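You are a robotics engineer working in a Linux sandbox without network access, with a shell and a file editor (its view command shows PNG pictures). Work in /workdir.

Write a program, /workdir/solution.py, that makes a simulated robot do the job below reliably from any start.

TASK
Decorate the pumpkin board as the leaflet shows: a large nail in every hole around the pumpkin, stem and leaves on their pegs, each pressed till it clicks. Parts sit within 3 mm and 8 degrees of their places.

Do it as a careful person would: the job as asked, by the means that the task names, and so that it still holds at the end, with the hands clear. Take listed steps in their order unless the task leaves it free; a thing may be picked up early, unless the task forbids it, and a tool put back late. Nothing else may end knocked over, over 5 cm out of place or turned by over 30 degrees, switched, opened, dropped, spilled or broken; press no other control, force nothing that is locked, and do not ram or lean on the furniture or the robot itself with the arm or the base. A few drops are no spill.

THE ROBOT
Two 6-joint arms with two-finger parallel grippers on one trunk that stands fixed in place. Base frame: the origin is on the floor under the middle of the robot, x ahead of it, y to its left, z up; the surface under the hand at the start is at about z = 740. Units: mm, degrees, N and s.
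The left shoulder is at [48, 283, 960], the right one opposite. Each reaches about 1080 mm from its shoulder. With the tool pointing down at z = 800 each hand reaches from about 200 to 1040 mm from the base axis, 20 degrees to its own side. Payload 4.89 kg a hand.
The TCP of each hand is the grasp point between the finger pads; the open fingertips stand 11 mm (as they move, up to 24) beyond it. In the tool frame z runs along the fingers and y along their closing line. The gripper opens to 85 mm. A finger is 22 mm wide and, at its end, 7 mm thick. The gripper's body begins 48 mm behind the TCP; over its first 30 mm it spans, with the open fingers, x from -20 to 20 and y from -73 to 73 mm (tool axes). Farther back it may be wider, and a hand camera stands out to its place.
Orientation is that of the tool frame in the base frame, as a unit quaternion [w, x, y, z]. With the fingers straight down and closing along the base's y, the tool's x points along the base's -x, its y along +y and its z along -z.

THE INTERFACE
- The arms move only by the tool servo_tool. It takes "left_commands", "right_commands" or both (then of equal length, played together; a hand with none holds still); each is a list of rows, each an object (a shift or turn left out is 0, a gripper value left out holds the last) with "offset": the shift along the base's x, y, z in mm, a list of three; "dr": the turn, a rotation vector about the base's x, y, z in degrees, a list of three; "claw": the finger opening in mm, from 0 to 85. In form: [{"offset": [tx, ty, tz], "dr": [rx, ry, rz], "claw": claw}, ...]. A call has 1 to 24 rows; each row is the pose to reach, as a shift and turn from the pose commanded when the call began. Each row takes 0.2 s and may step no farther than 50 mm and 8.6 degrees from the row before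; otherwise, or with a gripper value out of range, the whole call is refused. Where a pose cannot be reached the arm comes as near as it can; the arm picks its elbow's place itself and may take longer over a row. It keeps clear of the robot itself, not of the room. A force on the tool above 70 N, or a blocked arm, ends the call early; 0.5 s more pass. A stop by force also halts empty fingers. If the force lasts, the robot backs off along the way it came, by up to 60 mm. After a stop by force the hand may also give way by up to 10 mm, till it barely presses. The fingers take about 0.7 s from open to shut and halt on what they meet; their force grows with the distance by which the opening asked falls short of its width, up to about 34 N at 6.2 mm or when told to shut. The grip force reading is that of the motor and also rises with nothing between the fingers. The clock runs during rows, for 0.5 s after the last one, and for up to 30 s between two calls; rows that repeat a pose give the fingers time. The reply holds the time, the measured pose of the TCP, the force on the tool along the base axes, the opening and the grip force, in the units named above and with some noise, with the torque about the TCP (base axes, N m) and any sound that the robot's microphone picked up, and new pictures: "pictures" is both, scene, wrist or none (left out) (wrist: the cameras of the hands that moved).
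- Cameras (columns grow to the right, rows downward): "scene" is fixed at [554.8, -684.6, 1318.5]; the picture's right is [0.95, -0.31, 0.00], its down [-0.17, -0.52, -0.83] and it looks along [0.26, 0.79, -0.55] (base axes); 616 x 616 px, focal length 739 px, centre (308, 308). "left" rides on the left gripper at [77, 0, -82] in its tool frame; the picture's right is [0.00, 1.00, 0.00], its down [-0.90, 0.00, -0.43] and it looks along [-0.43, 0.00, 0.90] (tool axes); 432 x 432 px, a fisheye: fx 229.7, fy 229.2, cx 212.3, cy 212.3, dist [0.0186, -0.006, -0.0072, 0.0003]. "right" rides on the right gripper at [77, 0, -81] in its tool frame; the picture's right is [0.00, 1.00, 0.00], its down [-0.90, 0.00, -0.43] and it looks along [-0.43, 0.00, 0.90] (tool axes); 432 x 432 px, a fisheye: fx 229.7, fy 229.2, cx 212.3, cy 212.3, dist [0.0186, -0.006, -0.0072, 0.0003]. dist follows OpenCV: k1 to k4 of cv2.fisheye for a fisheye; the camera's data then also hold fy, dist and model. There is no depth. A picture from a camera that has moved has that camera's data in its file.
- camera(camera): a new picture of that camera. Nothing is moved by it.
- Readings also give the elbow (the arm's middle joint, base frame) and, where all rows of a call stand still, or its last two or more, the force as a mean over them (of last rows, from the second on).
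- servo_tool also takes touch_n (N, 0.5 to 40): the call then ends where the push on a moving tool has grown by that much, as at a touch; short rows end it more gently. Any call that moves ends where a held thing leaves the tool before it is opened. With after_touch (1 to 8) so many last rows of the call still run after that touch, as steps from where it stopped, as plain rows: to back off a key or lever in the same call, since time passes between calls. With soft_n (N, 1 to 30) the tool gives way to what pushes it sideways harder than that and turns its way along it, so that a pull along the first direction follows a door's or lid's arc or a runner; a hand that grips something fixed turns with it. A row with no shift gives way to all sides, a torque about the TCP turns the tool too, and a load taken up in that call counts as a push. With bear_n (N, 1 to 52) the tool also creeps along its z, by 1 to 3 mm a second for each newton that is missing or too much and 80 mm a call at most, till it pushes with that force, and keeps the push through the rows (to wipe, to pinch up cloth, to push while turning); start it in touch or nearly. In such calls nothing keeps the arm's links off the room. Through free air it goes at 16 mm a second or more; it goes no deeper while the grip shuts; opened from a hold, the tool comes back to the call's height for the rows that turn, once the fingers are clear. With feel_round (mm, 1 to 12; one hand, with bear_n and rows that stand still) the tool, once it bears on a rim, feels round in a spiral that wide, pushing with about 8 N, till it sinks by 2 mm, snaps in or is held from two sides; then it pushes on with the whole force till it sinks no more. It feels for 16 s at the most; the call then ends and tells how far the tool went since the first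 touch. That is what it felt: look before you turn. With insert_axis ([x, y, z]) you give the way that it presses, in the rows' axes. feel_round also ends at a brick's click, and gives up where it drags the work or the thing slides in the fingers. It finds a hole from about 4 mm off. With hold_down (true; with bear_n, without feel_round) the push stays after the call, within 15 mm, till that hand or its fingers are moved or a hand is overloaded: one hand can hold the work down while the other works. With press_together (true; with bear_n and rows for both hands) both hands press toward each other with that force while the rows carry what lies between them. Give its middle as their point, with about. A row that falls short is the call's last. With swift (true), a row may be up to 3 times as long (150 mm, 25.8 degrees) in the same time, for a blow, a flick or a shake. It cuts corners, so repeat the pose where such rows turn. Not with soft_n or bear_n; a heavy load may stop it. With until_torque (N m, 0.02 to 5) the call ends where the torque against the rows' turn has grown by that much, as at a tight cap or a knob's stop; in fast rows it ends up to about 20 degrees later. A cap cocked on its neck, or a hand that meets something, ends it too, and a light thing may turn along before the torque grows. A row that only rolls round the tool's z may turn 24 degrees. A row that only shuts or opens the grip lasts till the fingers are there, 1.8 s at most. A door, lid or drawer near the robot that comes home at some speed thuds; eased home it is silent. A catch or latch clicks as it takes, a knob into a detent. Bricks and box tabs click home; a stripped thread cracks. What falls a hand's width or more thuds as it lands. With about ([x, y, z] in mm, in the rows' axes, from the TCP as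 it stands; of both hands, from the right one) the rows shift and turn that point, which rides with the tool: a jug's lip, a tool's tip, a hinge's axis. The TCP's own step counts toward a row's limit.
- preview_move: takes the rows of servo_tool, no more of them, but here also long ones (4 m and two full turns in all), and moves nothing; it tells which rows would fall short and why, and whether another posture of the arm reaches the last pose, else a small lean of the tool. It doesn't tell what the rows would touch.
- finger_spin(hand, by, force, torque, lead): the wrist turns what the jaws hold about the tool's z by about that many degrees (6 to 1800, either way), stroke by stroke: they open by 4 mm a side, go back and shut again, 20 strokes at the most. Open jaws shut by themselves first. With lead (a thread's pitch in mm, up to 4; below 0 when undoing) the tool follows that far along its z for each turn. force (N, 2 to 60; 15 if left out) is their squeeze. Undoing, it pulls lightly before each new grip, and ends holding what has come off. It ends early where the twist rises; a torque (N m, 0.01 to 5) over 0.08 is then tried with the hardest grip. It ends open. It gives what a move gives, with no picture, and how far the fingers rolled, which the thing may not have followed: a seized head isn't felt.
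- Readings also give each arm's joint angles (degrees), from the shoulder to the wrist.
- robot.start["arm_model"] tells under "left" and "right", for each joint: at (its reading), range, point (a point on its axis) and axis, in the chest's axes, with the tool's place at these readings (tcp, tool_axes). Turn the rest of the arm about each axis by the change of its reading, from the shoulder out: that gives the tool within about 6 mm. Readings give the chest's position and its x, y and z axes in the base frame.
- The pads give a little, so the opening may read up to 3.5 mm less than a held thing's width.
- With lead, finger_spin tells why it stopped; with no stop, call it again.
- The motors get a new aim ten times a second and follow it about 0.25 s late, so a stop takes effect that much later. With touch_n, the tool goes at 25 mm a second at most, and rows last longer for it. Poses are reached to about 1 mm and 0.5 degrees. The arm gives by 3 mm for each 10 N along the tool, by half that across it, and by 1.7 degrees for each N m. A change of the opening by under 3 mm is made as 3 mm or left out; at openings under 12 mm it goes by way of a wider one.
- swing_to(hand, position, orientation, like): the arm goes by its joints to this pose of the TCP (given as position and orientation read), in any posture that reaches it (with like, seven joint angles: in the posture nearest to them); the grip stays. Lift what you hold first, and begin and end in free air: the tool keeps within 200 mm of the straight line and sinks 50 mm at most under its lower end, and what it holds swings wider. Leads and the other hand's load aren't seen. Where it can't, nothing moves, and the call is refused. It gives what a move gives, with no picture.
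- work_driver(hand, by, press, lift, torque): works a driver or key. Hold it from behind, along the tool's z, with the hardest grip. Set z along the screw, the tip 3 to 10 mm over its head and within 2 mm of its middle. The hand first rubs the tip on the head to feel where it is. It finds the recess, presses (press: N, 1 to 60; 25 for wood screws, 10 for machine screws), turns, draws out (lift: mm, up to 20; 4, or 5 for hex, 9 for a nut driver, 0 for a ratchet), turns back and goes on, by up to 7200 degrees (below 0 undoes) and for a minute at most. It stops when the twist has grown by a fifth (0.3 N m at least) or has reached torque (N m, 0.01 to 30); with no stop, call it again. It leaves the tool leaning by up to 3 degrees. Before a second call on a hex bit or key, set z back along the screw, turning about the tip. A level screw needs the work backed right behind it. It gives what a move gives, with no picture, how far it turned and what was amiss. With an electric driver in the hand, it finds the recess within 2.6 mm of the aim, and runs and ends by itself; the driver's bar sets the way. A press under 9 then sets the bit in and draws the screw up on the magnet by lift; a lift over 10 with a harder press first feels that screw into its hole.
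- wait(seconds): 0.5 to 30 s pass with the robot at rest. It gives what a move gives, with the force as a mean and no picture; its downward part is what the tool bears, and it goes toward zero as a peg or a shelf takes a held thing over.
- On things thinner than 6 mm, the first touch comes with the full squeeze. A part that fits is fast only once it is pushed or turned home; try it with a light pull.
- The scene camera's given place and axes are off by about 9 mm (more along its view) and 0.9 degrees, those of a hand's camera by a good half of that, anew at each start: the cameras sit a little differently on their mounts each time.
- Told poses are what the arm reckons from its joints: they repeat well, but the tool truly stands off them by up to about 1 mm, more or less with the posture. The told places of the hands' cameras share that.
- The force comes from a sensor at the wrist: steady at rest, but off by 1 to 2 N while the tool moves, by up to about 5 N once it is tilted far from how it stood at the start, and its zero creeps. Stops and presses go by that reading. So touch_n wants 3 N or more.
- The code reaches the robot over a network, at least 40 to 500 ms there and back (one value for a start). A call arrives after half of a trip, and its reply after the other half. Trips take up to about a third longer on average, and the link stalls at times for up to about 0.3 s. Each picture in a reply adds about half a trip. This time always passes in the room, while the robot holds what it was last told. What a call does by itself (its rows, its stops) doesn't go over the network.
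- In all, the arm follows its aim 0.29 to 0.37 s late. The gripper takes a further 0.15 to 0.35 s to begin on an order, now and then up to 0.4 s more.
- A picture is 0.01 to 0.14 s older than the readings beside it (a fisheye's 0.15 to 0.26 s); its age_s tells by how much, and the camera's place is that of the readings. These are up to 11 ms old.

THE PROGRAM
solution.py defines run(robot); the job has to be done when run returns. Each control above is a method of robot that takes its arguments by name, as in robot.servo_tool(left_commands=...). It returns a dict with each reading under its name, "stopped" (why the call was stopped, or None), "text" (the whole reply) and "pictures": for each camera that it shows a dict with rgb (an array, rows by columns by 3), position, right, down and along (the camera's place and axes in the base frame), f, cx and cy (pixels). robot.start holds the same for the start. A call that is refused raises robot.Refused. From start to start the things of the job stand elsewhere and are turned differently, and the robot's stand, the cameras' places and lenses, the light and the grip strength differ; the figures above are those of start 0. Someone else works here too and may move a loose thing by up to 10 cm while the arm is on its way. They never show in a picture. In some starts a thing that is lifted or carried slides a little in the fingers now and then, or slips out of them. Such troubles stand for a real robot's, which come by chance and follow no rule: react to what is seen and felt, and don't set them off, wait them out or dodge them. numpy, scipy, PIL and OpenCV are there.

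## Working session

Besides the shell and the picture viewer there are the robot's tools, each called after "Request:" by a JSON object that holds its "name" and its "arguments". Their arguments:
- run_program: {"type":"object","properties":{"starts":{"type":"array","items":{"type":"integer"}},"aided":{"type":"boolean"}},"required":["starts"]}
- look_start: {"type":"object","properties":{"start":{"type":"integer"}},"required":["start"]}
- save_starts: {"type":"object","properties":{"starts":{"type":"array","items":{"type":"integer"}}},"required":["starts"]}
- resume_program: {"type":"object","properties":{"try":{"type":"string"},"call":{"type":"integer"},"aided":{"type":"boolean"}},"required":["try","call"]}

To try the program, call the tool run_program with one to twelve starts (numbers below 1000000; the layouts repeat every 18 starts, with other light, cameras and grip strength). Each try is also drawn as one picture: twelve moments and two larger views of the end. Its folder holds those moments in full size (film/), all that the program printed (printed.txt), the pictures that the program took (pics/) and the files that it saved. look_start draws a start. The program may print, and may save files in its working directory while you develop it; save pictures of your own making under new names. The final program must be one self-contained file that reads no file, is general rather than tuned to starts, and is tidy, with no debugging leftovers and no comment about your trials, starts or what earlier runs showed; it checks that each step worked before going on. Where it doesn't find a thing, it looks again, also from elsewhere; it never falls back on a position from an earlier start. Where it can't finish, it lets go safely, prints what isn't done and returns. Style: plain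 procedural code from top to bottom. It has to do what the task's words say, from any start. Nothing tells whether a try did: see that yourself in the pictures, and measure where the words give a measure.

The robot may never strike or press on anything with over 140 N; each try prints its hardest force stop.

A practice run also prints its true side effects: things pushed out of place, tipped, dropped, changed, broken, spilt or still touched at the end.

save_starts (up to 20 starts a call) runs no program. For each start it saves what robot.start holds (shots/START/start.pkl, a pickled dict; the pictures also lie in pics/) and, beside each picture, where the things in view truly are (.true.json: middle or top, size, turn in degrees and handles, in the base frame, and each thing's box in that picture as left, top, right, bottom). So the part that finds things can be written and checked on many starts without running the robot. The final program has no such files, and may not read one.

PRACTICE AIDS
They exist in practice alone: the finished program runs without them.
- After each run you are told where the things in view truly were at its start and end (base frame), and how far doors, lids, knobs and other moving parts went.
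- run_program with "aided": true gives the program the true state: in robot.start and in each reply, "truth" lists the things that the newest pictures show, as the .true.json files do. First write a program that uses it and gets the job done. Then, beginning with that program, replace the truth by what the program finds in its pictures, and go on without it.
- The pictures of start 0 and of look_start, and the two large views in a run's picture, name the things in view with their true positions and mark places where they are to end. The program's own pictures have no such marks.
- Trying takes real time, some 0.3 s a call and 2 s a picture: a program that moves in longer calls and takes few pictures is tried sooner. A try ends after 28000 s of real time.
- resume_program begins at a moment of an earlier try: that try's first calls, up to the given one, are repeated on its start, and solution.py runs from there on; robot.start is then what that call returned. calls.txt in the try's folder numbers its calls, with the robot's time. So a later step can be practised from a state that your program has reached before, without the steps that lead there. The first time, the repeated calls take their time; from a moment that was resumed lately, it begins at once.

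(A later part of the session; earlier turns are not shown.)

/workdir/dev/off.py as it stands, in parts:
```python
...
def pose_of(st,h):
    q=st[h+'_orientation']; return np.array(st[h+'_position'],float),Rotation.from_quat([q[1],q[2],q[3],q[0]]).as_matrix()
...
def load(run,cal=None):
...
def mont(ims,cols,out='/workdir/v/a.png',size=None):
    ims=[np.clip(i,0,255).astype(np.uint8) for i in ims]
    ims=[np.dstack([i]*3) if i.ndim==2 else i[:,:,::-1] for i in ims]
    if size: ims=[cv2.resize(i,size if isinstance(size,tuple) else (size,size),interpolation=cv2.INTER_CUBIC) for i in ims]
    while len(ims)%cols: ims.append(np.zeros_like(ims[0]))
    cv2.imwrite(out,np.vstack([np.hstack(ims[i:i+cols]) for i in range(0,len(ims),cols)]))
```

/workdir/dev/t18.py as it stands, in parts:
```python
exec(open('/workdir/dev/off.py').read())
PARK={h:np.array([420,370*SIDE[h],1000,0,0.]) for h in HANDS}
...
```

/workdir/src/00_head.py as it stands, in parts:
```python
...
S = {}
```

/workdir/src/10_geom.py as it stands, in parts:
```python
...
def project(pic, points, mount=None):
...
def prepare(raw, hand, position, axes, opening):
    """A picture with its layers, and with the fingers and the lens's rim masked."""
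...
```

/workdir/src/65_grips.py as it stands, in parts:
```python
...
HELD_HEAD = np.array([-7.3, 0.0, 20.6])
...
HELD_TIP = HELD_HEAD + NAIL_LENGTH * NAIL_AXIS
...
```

```bash
cd /workdir; cat src/75_survey.py src/80_act.py src/90_run.py dev/hook.py dev/tail.py dev/b.sh dev/off.py
```

```text
# ---------------------------------------------------------------- looking over the table

HIGH_VIEWS = {'right': ((650, -480, 0), (650, -280, 0), (650, -50, 0), (850, -50, 0), (850, -280, 0), (850, -480, 0),
                        (900, -560, -90), (900, -330, -140)),
              'left': ((650, 350, 0), (650, 130, 0), (850, 130, 0), (850, 350, 0), (900, 300, -140))}
RING_VIEWS = ((10, 0, 190, 0, 0), (20, 0, 105, 0, 0), (-40, 0, 120, 70, -25), (-20, 60, 120, 120, 10),
              (0, -40, 120, -70, -20), (-30, -20, 120, -110, 15))


def within_reach(hand, pose):
    """The pose, drawn back toward the robot as far as the arm needs."""
    poses = np.array([moved(pose, (-back, 0, 0)) for back in range(0, 300, 5)])
    return poses[np.argmax(strain(hand, poses) < 2)]


def look_from(hand, poses):
    """Pictures from those of the poses that can be got to, if need be higher up."""
    activate(hand)
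    room, pics = obstacles(hand), []
    for pose in poses:
        for lift in (0, 40, 90):
            goal = within_reach(hand, raised(np.array(pose, float), lift))
            if is_clear(hand, goal[None], 85, room, 10.0)[0] and travel(hand, goal, 85, room):
                pics.append(look(hand))
                break
    return pics


def look_from_high():
    pics = []
    for hand in HANDS:
        activate(None)
        for x, y, yaw in HIGH_VIEWS[hand]:
            glide(hand, within_reach(hand, np.array([x, y, S['table'][hand] + 270, yaw, 0.0])), 85)
            pics.append(look(hand))
        glide(hand, parked(hand))
        learn_table_hue(hand, [pic for pic in pics if pic['hand'] == hand])
    return pics


def calibrate(hand):
    """Views the board's rings from all sides, to learn how the hand's camera truly sits."""
    pics = []
    for spread in (1.0, 0.5):
        pics += look_from(hand, [(S['board'][0] + dx, S['board'][1] + SIDE[hand] * dy, S['table'][hand] + height,
                                  SIDE[hand] * yaw * spread, tilt) for dx, dy, height, yaw, tilt in RING_VIEWS])
        pose = adjust_mount(hand, pics, S['board'])
        if pose is not None:
            S['board'] = pose
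            S['calibrated'].append(hand)
            return pics
    raise RuntimeError(f'the {hand} camera did not make out the holes')


def empty_holes():
    return [k for k in range(len(HOLES)) if k not in S['done']]


def follow_board(pic):
    """Takes the board's pose from a close picture; returns the rings that it shows, or None."""
    fit = track_board(pic, S['board'], empty_holes())
    if fit is None:
        return None
    S['board'] = fit[0]
    return fit[1]


def find_board(hand):
    """Looks at the board from above and finds its pose anew; returns the picture."""
    for dx, dy, height in ((60, 0, 150), (20, 40, 220), (0, -40, 270)):
        middle = placed(S['board'], PUMPKIN_MIDDLE)
        for pic in look_from(hand, [(middle[0] + dx, middle[1] + dy, S['table'][hand] + height, 0, 0)]):
            if follow_board(pic) is not None:
                return pic
            rough, score = search_board([pic], middle, 130, np.arange(0, 360, 6.0))
            if score > 0.6:
                S['board'] = rough
    raise RuntimeError('the board is not to be seen')


def search_around(hand, spot):
    """Looks about a spot for things that were moved or dropped, and adds them to the known ones."""
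    activate(hand)
    room, pics = obstacles(hand), []
    heading = posture(hand, S['pose'][hand][None])[1][0]
    attitudes = [(heading + yaw, tilt, abs(yaw) / 10 + abs(tilt) / 3) for yaw in range(-160, 161, 40) for tilt in (0, 25, -25)]
    for shift in [(0, 0)] + [75 * along(bearing) for bearing in (45, 135, 225, 315)]:
        poses = islice(viewpoints(hand, spot + shift, attitudes, room, 85, 160), 5)
        if any(travel(hand, pose, 85, room) for pose in poses):
            pics.append(look(hand))
    for name in PEGS:
        part = None if name in S['done'] or not pics else find_part(name, pics, grid(spot, 190, 2.0))
        if part:
            S['loose'] = [thing for thing in S['loose'] if thing['name'] != name] + [dict(part, failed=[])]
    for nail in find_lying_nails(pics, grid(spot, 160, 1.0)) if pics else []:
        if not any(thing['name'] == 'nail' and same_nail(nail['pose'], thing['pose']) for thing in S['loose']):
            S['loose'].append(dict(nail, failed=[]))


def survey():
    """Maps the table and finds the board and every loose thing; each survey looks from other places."""
    shift = 60 * along(S['surveys'] * 125) * (S['surveys'] > 0)
    S['surveys'] += 1
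    pics = look_from_high()
    S['board'], score = search_board(pics, np.array([760, 50]), 330, np.arange(0, 360, 6.0), 4.0)
    if score < 0.6:
        raise RuntimeError('the board is not to be seen')
    S['loose'] = []
    map_table(pics)
    for hand in HANDS:
        if hand not in S['calibrated']:
            pics += calibrate(hand)
        else:
            find_board(hand)
        lanes = S['extent'][1][1] + shift[1] - np.array((900, 765, 630) if hand == 'right' else (210, 350, 490))
        z = S['table'][hand] + 145
        poses = [(x + shift[0], y, z, 0, 0) for x, ys in ((600, lanes), (760, lanes[::-1]), (900, lanes)) for y in ys]
        pics += look_from(hand, poses + [(900, y - 50, z + 15, -140, 0) for y in lanes[::-1]])
    map_table(pics)
    for name in PEGS:
        part = None if name in S['done'] else find_part(name, pics, cells(2))
        if part:
            paint(S['others'], placed(part['pose'], part_outline(name)), 0, 14)
            S['loose'].append(dict(part, failed=[]))
    nails = find_lying_nails(pics, cells(1)[360:1400, 100:900]) + find_standing_nails(pics)
    S['loose'] += [dict(nail, failed=[]) for nail in nails]


# ---------------------------------------------------------------- taking and laying down

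LOOK_OPENING = 50


def forget(thing):
    S['loose'] = [other for other in S['loose'] if other is not thing]


def look_closely(hand, thing, grip):
    """Looks at the thing with the hand turned as it is to grip; returns whether it is still there."""
    room, pose = obstacles(hand), grip_pose(hand, thing, grip)
    opening = max(LOOK_OPENING, grip['opening'] + 8)
    middle = np.mean(shapes_of(thing)[0][0], 0)
    pics = []
    if any(travel(hand, view, opening, room) for view in islice(viewpoints(hand, middle, [(*pose[3:], 0)], room, opening), 5)):
        pics.append(look(hand))
    for width in (opening, grip['opening']):
        over = hover(hand, pose, width, room)
        if over is not None and travel(hand, over, width, room):
            pics.append(look(hand))
            break
    if not pics:
        raise RuntimeError(f"there is no way to the {thing['name']}")
    if thing['name'] != 'nail':
        found = [find_part(thing['name'], pics, grid(middle, 80, 2.0))]
    else:
        found = find_standing_nails(pics) if thing['standing'] else find_lying_nails(pics, grid(middle, 50, 1.0), 0.3)
        others = [other for other in S['loose'] if other is not thing and other['name'] == 'nail' and other['score'] > 0.5]
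        found = [nail for nail in found if np.linalg.norm(nail['pose'][:2] - middle) < 35
                 and not any(same_nail(nail['pose'], other['pose']) for other in others)]
    note('look', thing['name'], thing['pose'], thing['score'], '->', [(f['pose'].round(1).tolist(), round(float(f['score']), 2), round(float(f.get('doubt', f.get('agreement', 0))), 2)) for f in found if f])
    if not any(found):
        return False
    thing.update(found[0])
    return True


def take(hand, thing, grip):
    """Grips the thing and lifts it; returns whether the fingers hold it as planned."""
    room, pose = obstacles(hand, thing, thing['foot']), grip_pose(hand, thing, grip)
    if not can_grip(hand, thing, grip, room, 'tight'):
        return False
    load = load_of(hand, thing, grip)
    over = hover(hand, pose, grip['opening'], room, load)
    if not travel(hand, over, grip['opening'], room):
        return False
    pose = unwound(hand, pose)
    on_ground = grip['kind'] != 'faces' and not thing.get('standing')
    ends = carried(pose, hand_points(round(grip['opening']))[0])
    floor = ends[:, 2].min() - S['table'][hand] - thing['foot'] if on_ground else 0.0
    touched = lower(hand, over[2] - pose[2] - 4, 6.0, 4.0) or lower(hand, 4 + (floor + 2.5) * on_ground)
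    height = S['pose'][hand][2] - pose[2] + floor
    note('take', hand, grip['kind'], grip['tilt'], grip['yaw'], 'touched', touched, height, measured(hand)[0] - pose[:3])
    if height < 2.5:
        if touched:
            rise(hand, max(floor, 0.4))
        width = set_fingers(hand, 0)
        note('width', width, S['reading'][hand + '_gripper_force'])
        if abs(width - grip['width']) < 2.6:
            forget(thing)
            S['held'] = dict(thing=thing, grip=grip, load=load, width=width, low=S['pose'][hand][2] - S['table'][hand] - thing['foot'])
            rise(hand, over[2] - pose[2], 5.0)
            return True
        set_fingers(hand, grip['opening'])
    rise(hand, over[2] - S['pose'][hand][2])
    return False


def carry(hand, goal):
    held = S['held']
    if not travel(hand, goal, held['width'], obstacles(hand), held['load']):
        raise RuntimeError(f"there is no way to carry the {held['thing']['name']}")
    if abs(opening_of(hand) - held['width']) > 1.5:
        raise RuntimeError(f"the {held['thing']['name']} has slipped")


def let_go(hand, lift=30):
    set_fingers(hand, S['held']['grip']['opening'])
    S['held'] = None
    rise(hand, lift, 6.0)


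def lay_down(hand, goal):
    """Lays the held thing on a free spot, turned so that it is easy to take."""
    thing, grip = S['held']['thing'], S['held']['grip']
    if grip['kind'] == 'head':
        thing = dict(thing, standing=False)
        grip = grips_for(thing)[0]
    lying = plan_rest(hand, thing, grip, goal)
    if lying is None:
        raise RuntimeError('there is no free spot on the table')
    pose = grip_pose(hand, lying, grip)
    carry(hand, raised(pose, 35))
    lower(hand, 28, 5.0, 3.0) or lower(hand, 7.5)
    note('laid', lying['pose'], S['pose'][hand][2] - pose[2], opening_of(hand))
    let_go(hand)
    S['loose'].insert(0, dict(lying, score=1.0))


# ---------------------------------------------------------------- setting things into the board

def press_home(hand, spot, top):
    """Presses on the top of a thing with the shut fingers, harder and harder, till it clicks."""
    room = obstacles(hand)
    poses = np.array([pose_for(np.array([0, 0, fingertip(0)]), np.r_[spot, board_top(hand) + top], yaw, tilt)
                      for yaw in range(-180, 180, 15) for tilt in (0, -8, 8, -16, 16, -25, 25)])
    costs = strain(hand, raised(poses, 25)) + np.abs(poses[:, 4]) / 4 + np.abs(wrap(poses[:, 3] - S['pose'][hand][3])) / 90
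    for pose in poses[np.argsort(costs)[:20]]:
        if is_clear(hand, raised(pose, 6)[None], 0, room)[0] and travel(hand, raised(pose, 25), 0, room):
            if lower(hand, 15, 6.0, 3.0) or lower(hand, 14):
                start = S['pose'][hand]
                for _ in range(5):
                    if not S['clicked']:
                        rise(hand, -3.2, 0.8)
                        note('press', measured(hand)[0] - pose[:3], S['reading'][hand + '_wrist_force'], S['clicked'])
                rise(hand, start[2] - S['pose'][hand][2])
            rise(hand, 25)
            break
    return S['clicked']


def set_nail(hand, hole):
    """Feels the held nail into the hole and presses it home; returns whether it clicked."""
    yaw = setting_yaws(hand, hole, obstacles(hand))[0]
    middle = placed(S['board'], PUMPKIN_MIDDLE) - 20 * along(yaw)
    carry(hand, nail_pose(hand, middle, 14, yaw))
    yaw = S['pose'][hand][3]
    rings = follow_board(look(hand))
    note('board', S['board'], rings and len(rings))
    if not (lower(hand, 8, 5.0, 2.0) or lower(hand, 12)):
        raise RuntimeError('the nail does not reach the board')
    drop = S['pose'][hand][2] - nail_pose(hand, middle, 0, yaw)[2]
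    S['note'] = dict(hole=hole, drop=drop)
    look(hand)
    tip = HELD_TIP + drop * NAIL_AXIS
    rise(hand, 8)
    spot = placed(S['board'], HOLES[hole])
    carry(hand, nail_pose(hand, spot, 7, yaw, tip))
    pic = look(hand)
    rings = follow_board(pic)
    ring = find_ring(pic, placed(S['board'], HOLES[hole]), 3.0)
    note('nail', hole, 'yaw', yaw, 'drop', drop, 'ring', None if ring is None else placed(np.r_[0, 0, -yaw], ring - spot), 'board', placed(np.r_[0, 0, -yaw], placed(S['board'], HOLES[hole]) - spot), rings and len(rings))
    spot = placed(S['board'], HOLES[hole])
    for offset in ((0, 0), (1.8, 0), (-1.8, 0), (0.9, 1.6), (-0.9, -1.6), (0.9, -1.6), (-0.9, 1.6), (3.6, 0), (-3.6, 0)):
        flat = nail_pose(hand, placed(np.r_[spot, yaw], offset), 0, yaw, tip)
        glide(hand, raised(flat, 2.5))
        lower(hand, 7, 3.0, 0.5)
        depth = flat[2] - S['pose'][hand][2]
        note('probe', offset, depth, placed(np.r_[0, 0, -yaw], (measured(hand)[0] - flat[:3])[:2]))
        if depth > 1.0:
            break
        rise(hand, 2.5)
    else:
        rise(hand, 10)
        return False
    S['clicked'] = False
    lower(hand, 21 - depth, 17.0, 0.8)
    note('pushed', flat[2] - S['pose'][hand][2], placed(np.r_[0, 0, -yaw], (measured(hand)[0] - flat[:3])[:2]), S['clicked'], S['reading'][hand + '_wrist_force'])
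    let_go(hand, 20)
    S['done'].append(hole)
    return S['clicked'] or press_home(hand, spot, NAIL_STANDS)


def held_part(hand, pic, guess):
    """The held part's pose as the picture shows it, or None."""
    foot = measured(hand)[0][2] - S['table'][hand] - S['held']['low']
    pose, agreement = fit_outline([pic], part_outline(S['held']['thing']['name']), guess, foot, PART_THICK, 2)
    note('held', pose - guess, agreement)
    return pose if agreement > 0.3 else None


def set_part(hand, name):
    """Sets the held part on its peg and presses it home; returns whether it clicked."""
    grip = S['held']['grip']
    home = grip_pose(hand, on_board(name), grip)
    home[2] = board_top(hand) + S['held']['low']
    carry(hand, raised(home, 30))
    home, part = unwound(hand, home), on_board(name)['pose']
    for height in (14, 11.5):
        pic = look(hand)
        rings = follow_board(pic)
        error = (measured(hand)[0] - home[:3])[:2]
        part = held_part(hand, pic, part + np.r_[error, 0])
        if part is None or rings is None:
            return False
        goal = on_board(name)['pose']
        spin = wrap(goal[2] - part[2])
        note('part', name, goal - part, len(rings))
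        home = np.r_[placed(np.r_[goal[:2], spin], home[:2] + error - part[:2]), home[2], home[3] + spin, home[4]]
        part = goal
        glide(hand, raised(home, height))
    look(hand)
    lower(hand, 6, 3.0, 0.4)
    height = S['pose'][hand][2] - home[2]
    note('touch', height, measured(hand)[0] - home[:3])
    for radius in (0.8, 1.4, 2.0, 2.6):
        if height < PEG_TALL - 1.6:
            break
        top = raised(home, height - 1.3)
        turns = np.linspace(0, 720, 20)
        rows = [moved(top, np.r_[(radius - 0.6 + 0.6 * a / 720) * along(a), 0]) for a in turns]
        follow(hand, [top] + rows + [top, top])
        note('wiggled', radius, measured(hand)[0] - home[:3], S['reading'][hand + '_wrist_force'])
        lower(hand, 3, 3.0, 0.4)
        height = S['pose'][hand][2] - home[2]
        note('then', height)
    if height >= PEG_TALL - 1.6:
        rise(hand, 20)
        return False
    S['clicked'] = False
    lower(hand, height + 7, 17.0, 0.7)
    note('pushed', measured(hand)[0] - home[:3], S['clicked'], S['reading'][hand + '_wrist_force'])
    let_go(hand)
    S['done'].append(name)
    return S['clicked'] or press_home(hand, on_board(name)['pose'][:2], PART_THICK)


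# ---------------------------------------------------------------- the job

def choose(goal):
    """The thing to take next for this place and how to take it, or None."""
    things = [thing for thing in S['loose'] if thing['name'] == (goal if goal in PEGS else 'nail')]
    for thing in sorted(things, key=lambda thing: 0.3 * len(thing['failed']) - thing['score']):
        plan = plan_pick(thing, goal)
        if plan:
            return thing, *plan[1:]
    return None


def attempt(goal):
    """Takes one thing, and sets it into its place or lays it down handier."""
    choice = choose(goal)
    if choice is None:
        survey()
        return
    thing, hand, grip, direct = choice
    note('GOAL', goal, hand, grip['kind'], grip['tilt'], direct)
    activate(hand)
    if not look_closely(hand, thing, grip):
        forget(thing)
        if thing['score'] > 0.5:
            search_around(hand, thing['pose'][:2])
    elif not take(hand, thing, grip):
        thing['failed'].append(grip_key(hand, grip))
    elif not direct:
        lay_down(hand, goal)
    elif not (set_part if goal in PEGS else set_nail)(hand, goal) and S['held']:
        lay_down(hand, goal)


def recover(goal):
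    """After trouble: lays down what is still held, or looks for what was dropped."""
    hand = S['active']
    if S['held'] and abs(opening_of(hand) - S['held']['width']) < 1.5:
        lay_down(hand, goal)
    elif S['held']:
        spot = S['pose'][hand][:2]
        let_go(hand, 10)
        search_around(hand, spot)


def run(robot):
    S.update(robot=robot, reading=robot.start, clicked=False, told={}, pose={}, active=None, held=None, loose=[], done=[],
             calibrated=[], surveys=0, mount={hand: np.zeros(6) for hand in HANDS}, table={hand: 740.0 for hand in HANDS})
    S['table hue'] = {}
    for hand in HANDS:
        take_bearings(hand)
    for hand in HANDS:
        glide(hand, parked(hand))
    survey()
    for goal in [*PEGS, *range(len(HOLES))]:
        for _ in range(8):
            try:
                attempt(goal)
            except RuntimeError as trouble:
                note('TROUBLE', trouble)
                recover(goal)
            if goal in S['done']:
                break
    activate(None)
    print('not done:', [goal for goal in [*PEGS, *range(len(HOLES))] if goal not in S['done']])

# ---- dev only
import pickle, time
np.set_printoptions(precision=2, suppress=True, linewidth=200)
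LOG=[]
_call=call
def call(name, **kw):
    r=_call(name,**kw); S['n']=S.get('n',0)+1
    extra=[l[:260] for l in r['text'].split('\n') if not l.startswith(('left_','right_','time','chest','left joints','right joints')) and l.strip()]
    if name=='camera':
        h=kw['camera']; pic=dict(r['pictures'][h]); pic['cam']=h; pic['n']=S['n']
        import inspect; pic['tag']='/'.join(f.function for f in inspect.stack()[2:5])
        pic['state']={k:v for k,v in S['reading'].items() if k not in ('pictures','arm_model','truth')}; pic['truth']=r.get('truth')
        pic['S']=pickle.dumps({k:S.get(k) for k in ('board','done','held','blocks','loose','note')})
        LOG.append(pic)
    elif extra and not ('as much as was asked' in extra[0] and len(extra)==1): note('TEXT',*extra)
    return r
NOTES=[]
def note(*a):
    NOTES.append(f"{S.get('n',0)} t{S['reading']['time']:.0f} "+' '.join(f'{x:.2f}' if isinstance(x,(float,np.floating)) else str(x) for x in a))
def dump():
    pickle.dump(LOG,open('log.pkl','wb')); open('notes.txt','w').write('\n'.join(NOTES)+'\n')
    pickle.dump({k:v for k,v in S.items() if k not in ('robot','reading')},open('S.pkl','wb'))
_run=run
def run(robot):
    t=time.process_time()
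    try: _run(robot)
    finally:
        dump(); print('cpu',round(time.process_time()-t),'pics',len(LOG),'surveys',S.get('surveys'),'trouble',sum('TROUBLE' in n for n in NOTES))
#!/bin/bash
cd /workdir; cat src/[0-8]*.py dev/hook.py "$@" > solution.py; python3 -m py_compile solution.py
# offline helpers
import glob,pickle,sys,time
for f in sorted(glob.glob('/workdir/src/[0-8]*.py')): exec(compile(open(f).read(),f,'exec'))
np.set_printoptions(precision=2, suppress=True, linewidth=200)
def pose_of(st,h):
    q=st[h+'_orientation']; return np.array(st[h+'_position'],float),Rotation.from_quat([q[1],q[2],q[3],q[0]]).as_matrix()
def run_of(s): return f'010_start{s}' if s<9 else f'011_start{s}'
def load(run,cal=None):
    S['mount']={h:np.zeros(6) for h in HANDS}; S['table']={h:740.0 for h in HANDS}
    if cal: S['mount'],S['table'],S['board']=cal
    L=pickle.load(open(f'/workdir/runs/{run}/log.pkl','rb')); pics=[]; things=[]
    for p in L:
        for t in p.get('truth') or []:
            if not any(u['name']==t['name'] and np.linalg.norm(np.subtract(u['centre'],t['centre']))<2 for u in things): things.append(t)
        if p['cam'] in HANDS:
            q=prepare(p,p['cam'],*pose_of(p['state'],p['cam']),p['state'][p['cam']+'_opening']); q['tag']=p['tag']; pics.append(q)
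    return pics,things
def mont(ims,cols,out='/workdir/v/a.png',size=None):
    ims=[np.clip(i,0,255).astype(np.uint8) for i in ims]
    ims=[np.dstack([i]*3) if i.ndim==2 else i[:,:,::-1] for i in ims]
    if size: ims=[cv2.resize(i,size if isinstance(size,tuple) else (size,size),interpolation=cv2.INTER_CUBIC) for i in ims]
    while len(ims)%cols: ims.append(np.zeros_like(ims[0]))
    cv2.imwrite(out,np.vstack([np.hstack(ims[i:i+cols]) for i in range(0,len(ims),cols)]))
```

```bash
cd /workdir; sed -n 1,120p runs/013_start7/notes.txt; ls runs/013_start7; cat runs/013_start7/printed.txt | head -30
```

```text
106 t216 GOAL stem right sides 10 True
111 t258 look stem [ 890.07 -134.52  164.77] 0.85 -> [([890.0, -135.2, 164.3], 0.94, 0.97)]
114 t267 take right sides 10 270 touched True 0.28 [ 0.15  0.02 -2.4 ]
116 t271 width 24.40 38.50
119 t278 held [ 0.83 -0.21  1.55] 0.73
123 t295 laid [ 540. -180.   40.] -0.50 24.40
125 t300 GOAL stem right sides 20 True
129 t304 look stem [ 540. -180.   40.] 1.00 -> [([539.9, -181.3, 40.6], 0.97, 0.98)]
132 t314 take right sides 20 270 touched True 0.36 [-0.49 -0.1  -2.26]
134 t317 width 23.20 38.70
138 t329 held [ 0.64 -0.2   0.88] 0.70
142 t346 laid [ 540. -180.   40.] -0.50 23.20
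144 t350 GOAL stem right sides 20 True
148 t354 look stem [ 540. -180.   40.] 1.00 -> [([539.5, -180.4, 39.3], 0.94, 0.98)]
151 t363 take right sides 20 270 touched True -0.04 [-0.48  0.17 -2.66]
153 t366 width 23.20 38.60
157 t378 held [ 0.79 -0.89  1.26] 0.65
161 t395 laid [ 540. -180.   40.] -0.50 23.20
163 t400 GOAL stem right sides 20 True
167 t404 look stem [ 540. -180.   40.] 1.00 -> [([539.4, -180.7, 38.6], 0.94, 1.0)]
170 t413 take right sides 20 270 touched True 0.36 [-0.06  0.17 -2.26]
172 t417 width 23.20 38.30
176 t429 held [ 0.78 -0.37  0.88] 0.71
180 t446 laid [ 540. -180.   40.] 0.34 23.20
182 t451 GOAL stem right sides 20 True
186 t455 look stem [ 540. -180.   40.] 1.00 -> [([539.3, -181.1, 39.1], 0.95, 1.0)]
189 t465 take right sides 20 270 touched True 0.36 [-0.27 -0.01 -2.26]
191 t469 width 23.20 38.80
193 t474 TEXT stopped in row 8 (right hand): the held thing left the tool; the commanded pose is now the measured one
193 t474 TROUBLE the right hand was stopped on its way
205 t490 GOAL stem right ends 30 False
209 t505 look stem [ 618.2  -134.14  119.37] 0.92 -> [([618.3, -134.0, 119.5], 0.96, 0.92)]
212 t515 take right ends 30 0 touched True 0.02 [ 0.18 -0.21 -4.17]
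214 t520 width 54.00 38.70
218 t534 laid [ 540. -180.   40.] -0.50 54.00
220 t538 GOAL stem right sides 20 True
224 t544 look stem [ 540. -180.   40.] 1.00 -> [([541.0, -179.9, 40.3], 0.95, 1.0)]
227 t554 take right sides 20 270 touched True 0.26 [-0.32 -0.66 -2.36]
229 t557 width 23.70 39.10
233 t569 held [0.81 0.2  1.43] 0.80
237 t586 laid [ 540. -180.   40.] -0.50 23.70
239 t591 GOAL stem right sides 20 True
243 t594 look stem [ 540. -180.   40.] 1.00 -> [([539.9, -180.4, 39.9], 0.96, 0.97)]
246 t603 take right sides 20 270 touched True 0.06 [ 0.21 -0.11 -2.56]
248 t607 width 23.70 38.80
252 t619 held [ 1.29 -0.24  1.42] 0.61
256 t636 laid [ 540. -180.   40.] -0.50 23.70
258 t640 GOAL yellow leaf left sides 10 True
263 t650 look yellow leaf [904.44 225.75  73.04] 0.96 -> [([904.3, 225.5, 73.4], 0.95, 0.93)]
266 t660 take left sides 10 169.50 touched True 0.06 [-0.44  0.15 -3.14]
268 t664 width 34.00 38.40
272 t675 held [-1.12  0.11 -0.52] 1.00
272 t675 part yellow leaf [0.95 0.06 0.54] 12
274 t677 held [0.15 0.35 0.03] 1.00
274 t677 part yellow leaf [-0.66  0.36  0.05] 8
277 t684 touch 7.80 [ 0.07 -0.16  7.8 ]
278 t690 wiggled 0.80 [-0.43 -0.26  6.8 ] [-0.1, 1.5, 0.2]
279 t693 then 3.50
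280 t697 TEXT heard: snap
280 t697 pushed [-0.43  0.04 -0.3 ] True [-3.6, 1.4, 11.8]
282 t702 GOAL green leaf left sides 30 True
286 t708 look green leaf [647.43 304.52 193.56] 0.90 -> [([647.6, 304.5, 193.1], 0.97, 1.0)]
289 t717 take left sides 30 193.20 touched True -0.17 [-0.26 -0.07 -3.16]
291 t720 width 34.00 39.10
294 t728 held [ 0.46 -0.55 -0.89] 1.00
294 t728 part green leaf [-0.37 -0.49  0.78] 6
296 t731 held [-0.17 -0.25 -0.08] 0.98
296 t731 part green leaf [-0.02 -0.53  0.11] 6
299 t737 touch 8.20 [-0.08 -0.07  8.2 ]
300 t743 wiggled 0.80 [-0.38 -0.27  6.8 ] [1.2, 1.1, 0.2]
301 t746 then 3.90
302 t750 TEXT heard: snap
302 t750 pushed [-0.38  0.03  0.1 ] True [-2.8, 2.1, 11.9]
304 t755 GOAL 0 left shank 0 False
308 t763 look nail [604.7    5.85 316.28] 0.79 -> [([604.2, 6.3, 315.8], 0.67, 0.37)]
311 t773 take left shank 0 0 touched True -0.05 [-0.07  0.59 -0.41]
313 t776 width 3.20 33.60
317 t790 laid [520. 140.  40.] -0.50 3.20
319 t794 GOAL 0 left head 50.00 True
324 t805 look nail [520. 140.  40.] 1.00 -> [([521.7, 140.6, 39.7], 0.7, 0.57)]
327 t814 take left head 50.00 180 touched True -0.01 [-0.08  0.24 -0.28]
329 t818 width 10.40 38.50
332 t826 board [809.94  25.43 270.25] 9
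336 t836 TROUBLE there is no way to carry the nail
339 t849 laid [520. 140.  40.] -0.50 10.40
341 t854 GOAL 0 left head 50.00 True
345 t858 look nail [520. 140.  40.] 1.00 -> [([519.7, 139.1, 39.9], 0.71, 0.53)]
348 t867 take left head 50.00 180 touched True -0.11 [-0.57  0.16 -0.38]
350 t870 width 10.40 38.80
353 t879 board [810.03  25.06 270.26] 9
359 t890 nail 0 yaw -20.00 drop -0.15 ring [ 0.53 -0.15] board [ 0.5  -0.08] 8
361 t897 probe (0, 0) 4.50 [-0.22 -0.21]
362 t902 TEXT heard: snap
362 t902 pushed 21.00 [ 0.35 -0.32] True [1.1, 0.9, 16.3]
364 t907 GOAL 1 left head 50.00 True
368 t915 look nail [605.79  84.03 285.18] 0.72 -> [([605.9, 83.7, 285.7], 0.66, 0.62)]
371 t924 take left head 50.00 180 touched True -0.31 [-0.63  0.47 -0.58]
373 t928 width 10.40 38.60
376 t936 board [810.34  24.94 270.27] 9
380 t946 TROUBLE there is no way to carry the nail
383 t960 laid [520. 120.  40.] -0.50 10.40
385 t964 GOAL 1 left head 50.00 True
389 t968 look nail [520. 120.  40.] 1.00 -> [([519.7, 120.1, 41.3], 0.7, 0.53)]
392 t978 take left head 50.00 180 touched True -0.11 [-0.07 -0.24 -0.38]
394 t981 width 10.40 38.70
397 t990 board [809.88  25.09 270.24] 9
403 t1002 nail 1 yaw -20.00 drop -0.35 ring [ 0.68 -0.55] board [ 0.73 -0.35] 5
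405 t1008 probe (0, 0) 4.50 [-0.19  0.18]
406 t1013 TEXT heard: snap
406 t1013 pushed 21.00 [ 0.13 -0.13] True [-0.7, 1.0, 16.2]
408 t1017 GOAL 2 right shank 0 False
413 t1029 look nail [ 893.02 -219.74  198.2 ] 0.71 -> [([894.4, -219.5, 198.3], 0.56, 0.41)]
416 t1038 take right shank 0 180 touched True 0.13 [ 0.31 -0.71 -0.23]
418 t1041 width 2.80 33.30
422 t1057 laid [ 560. -280.   60.] -0.50 2.80
424 t1061 GOAL 2 right head 50.00 True
428 t1066 look nail [ 560. -280.   60.] 1.00 -> [([562.1, -278.9, 60.3], 0.64, 0.53)]
431 t1076 take right head 50.00 180 touched True 0.37 [ 0.27 -0.69  0.1 ]
433 t1079 width 10.40 39.20
437 t1090 board [809.37  25.06 269.98] 10
S.pkl
calls.txt
film
film.png
log.pkl
notes.txt
pics
printed.txt
solution.py
not done: ['stem', 14, 15]
cpu 164 pics 244 surveys 1 trouble 6
```

View /workdir/start0/pics/000_scene.png

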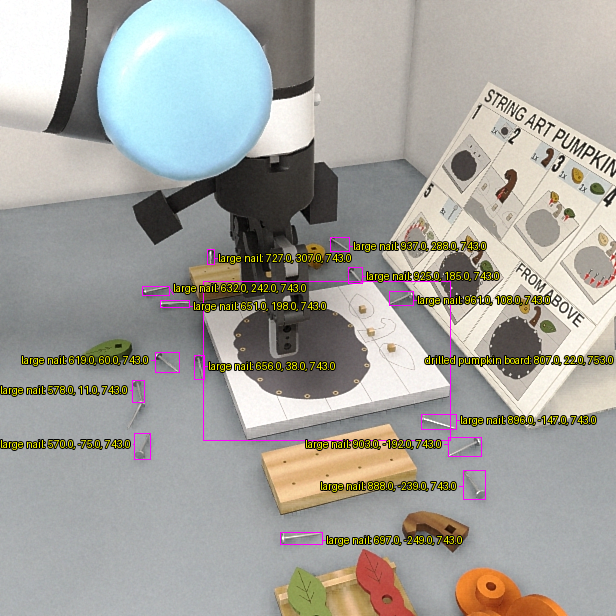

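```bash
cd /workdir; cat > dev/u1.py <<'E'
exec(open('/workdir/dev/off.py').read())
run=sys.argv[1]; ns=[int(a) for a in sys.argv[2:]]
L=pickle.load(open(f'/workdir/runs/{run}/log.pkl','rb'))
ims=[]
for n in ns:
    p=min(L,key=lambda p:abs(p['n']-n)); print(p['n'],p['tag'],p['state'][p['cam']+'_position'])
    im=np.ascontiguousarray(np.asarray(p['rgb']).copy()); cv2.putText(im,str(p['n']),(5,20),0,0.6,(255,0,0),2); ims.append(im)
mont(ims,min(3,len(ims)),size=540)
E
python3 dev/u1.py 013_start7 119 138 272 294 910 909
```

```text
119 set_part/attempt/run [887.6, 25.9, 815.0]
138 set_part/attempt/run [887.9, 25.4, 816.3]
272 set_part/attempt/run [894.6, 88.8, 813.9]
294 set_part/attempt/run [896.6, -16.0, 814.7]
910 look_closely/attempt/run [834.1, 169.1, 802.0]
908 look_closely/attempt/run [809.5, 72.5, 798.0]
```

View /workdir/v/a.png

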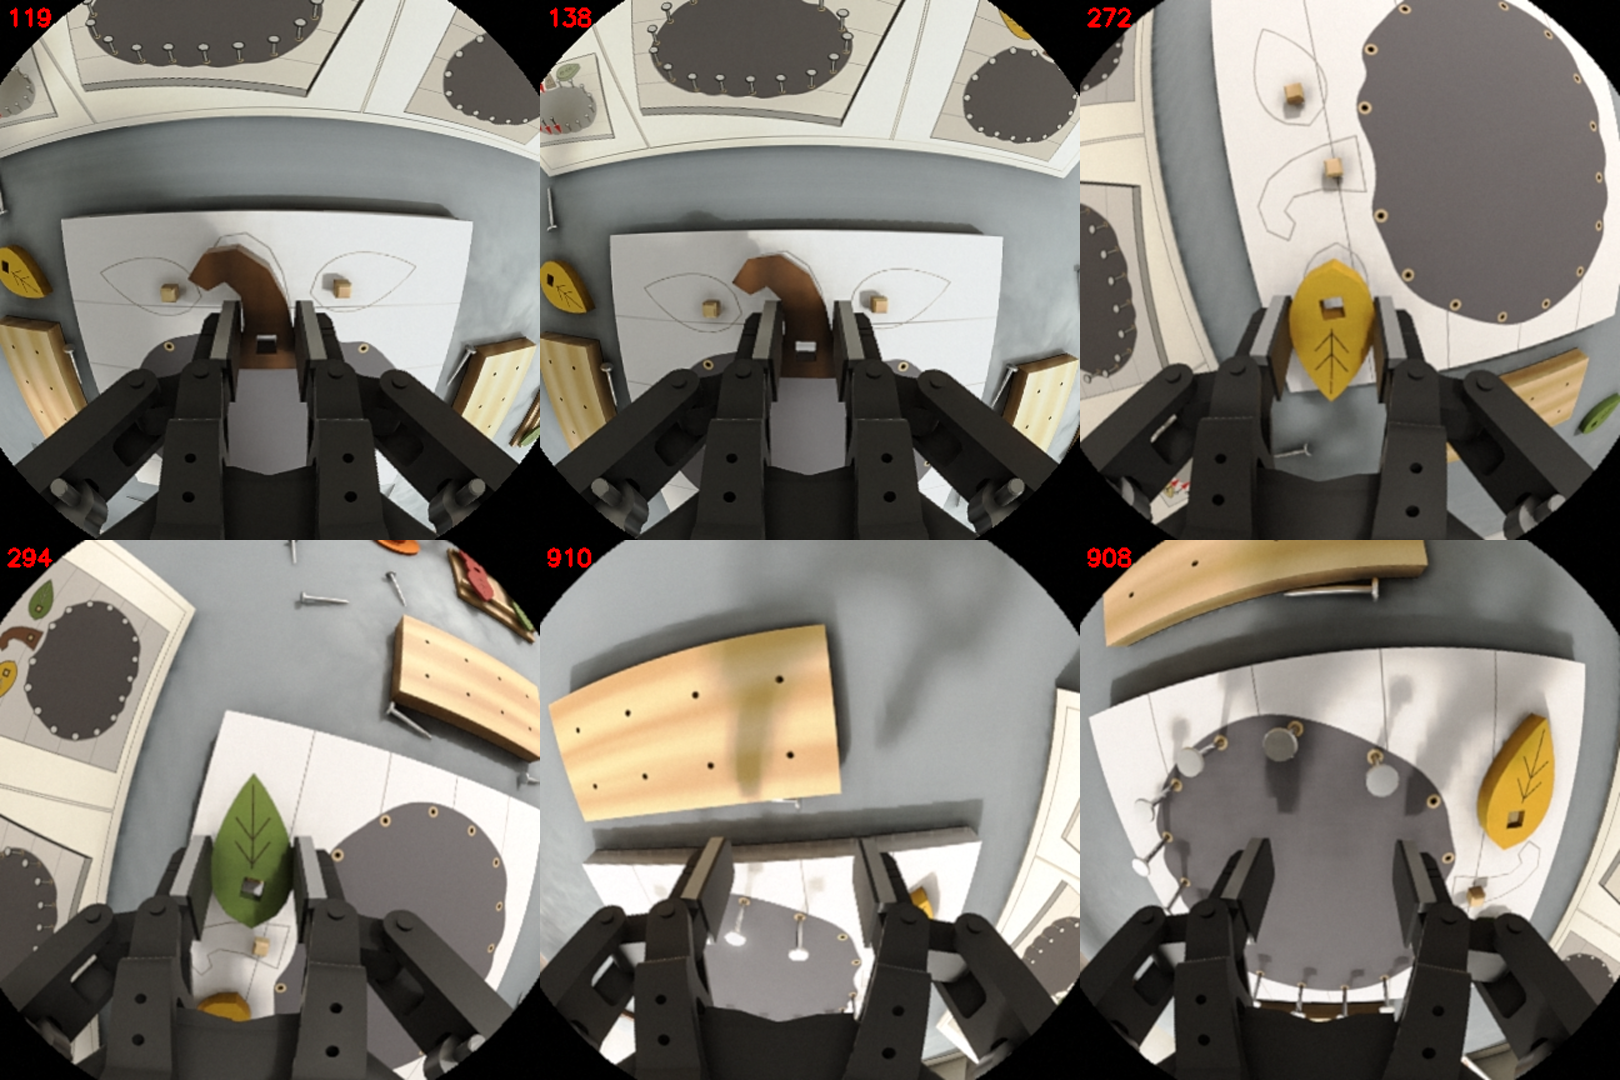

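View /workdir/runs/013_start7/film.png

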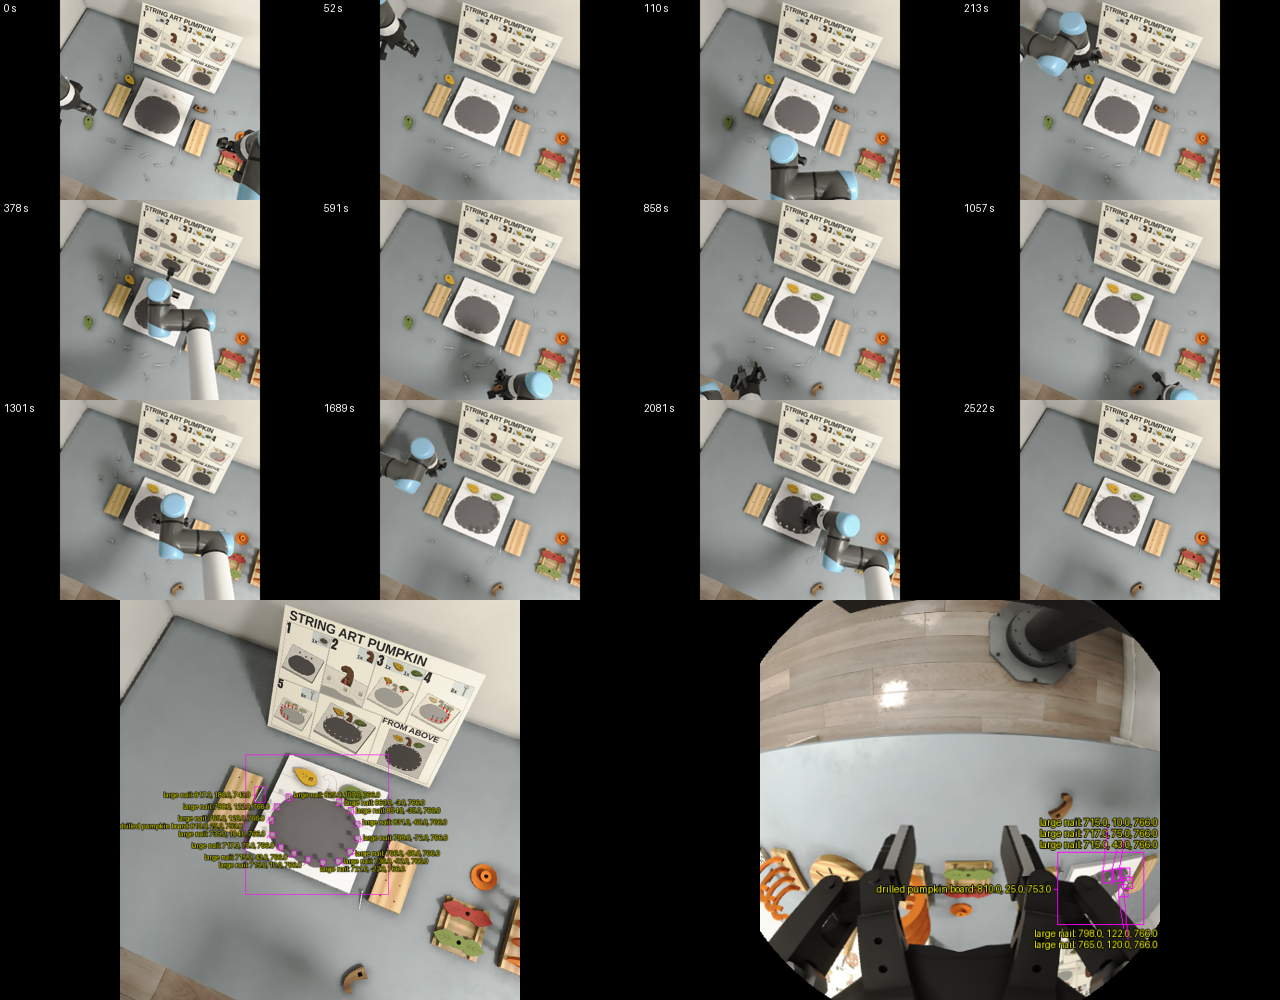

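```bash
cd /workdir; cat > dev/u2.py <<'E'
exec(open('/workdir/dev/off.py').read())
def loadrun(run):
    L=pickle.load(open(f'/workdir/runs/{run}/log.pkl','rb')); S.update(pickle.load(open(f'/workdir/runs/{run}/S.pkl','rb')))
    return L
def prep(p):
    S.update(pickle.loads(p['S']))
    q=prepare(p,p['cam'],*pose_of(p['state'],p['cam']),p['state'][p['cam']+'_opening']); q['tag']=p['tag']; q['n']=p['n']; return q
E
cat > dev/u3.py <<'E'
exec(open('/workdir/dev/u2.py').read())
L=loadrun('013_start7')
ps=[p for p in L if p['tag'].startswith('set_nail')]
print([p['n'] for p in ps])
ims=[]
for p in ps[3:6]+ps[-9:]:
    q=prep(p); pos,ax=q['tool']
    uv=project(q,np.array([HELD_HEAD,HELD_TIP])@ax.T+pos); print(p['n'],uv.round(1).tolist())
    im=cv2.resize(q['rgb'][130:290,132:292],None,fx=2.5,fy=2.5,interpolation=cv2.INTER_CUBIC)
    for u in uv: cv2.circle(im,tuple(np.round((u-[132,130]+0.5)*2.5-0.5).astype(int)),6,(255,0,0),1)
    ims.append(im)
mont(ims,3)
E
python3 dev/u3.py
```

```text
[332, 335, 353, 356, 359, 376, 379, 397, 400, 403, 437, 440, 443, 460, 463, 483, 486, 506, 509, 512, 560, 563, 566, 599, 602, 605, 623, 626, 629, 664, 667, 670, 703, 706, 709, 726, 729, 732, 750, 753, 756, 790, 793, 796, 831, 834, 837, 866, 869, 872]
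356 [[201.5, 265.3], [203.4, 202.2]]
359 [[201.1, 265.4], [203.1, 202.3]]
376 [[201.4, 265.3], [203.3, 202.2]]
790 [[201.4, 265.0], [203.3, 202.1]]
793 [[201.3, 265.2], [203.2, 202.3]]
796 [[201.2, 265.7], [203.1, 202.5]]
831 [[215.0, 269.8], [214.8, 208.7]]
834 [[214.0, 269.0], [214.0, 208.1]]
837 [[214.6, 270.1], [214.4, 209.0]]
866 [[214.7, 269.7], [214.5, 208.5]]
869 [[214.4, 269.5], [214.3, 208.5]]
872 [[214.0, 269.4], [213.9, 208.2]]
```

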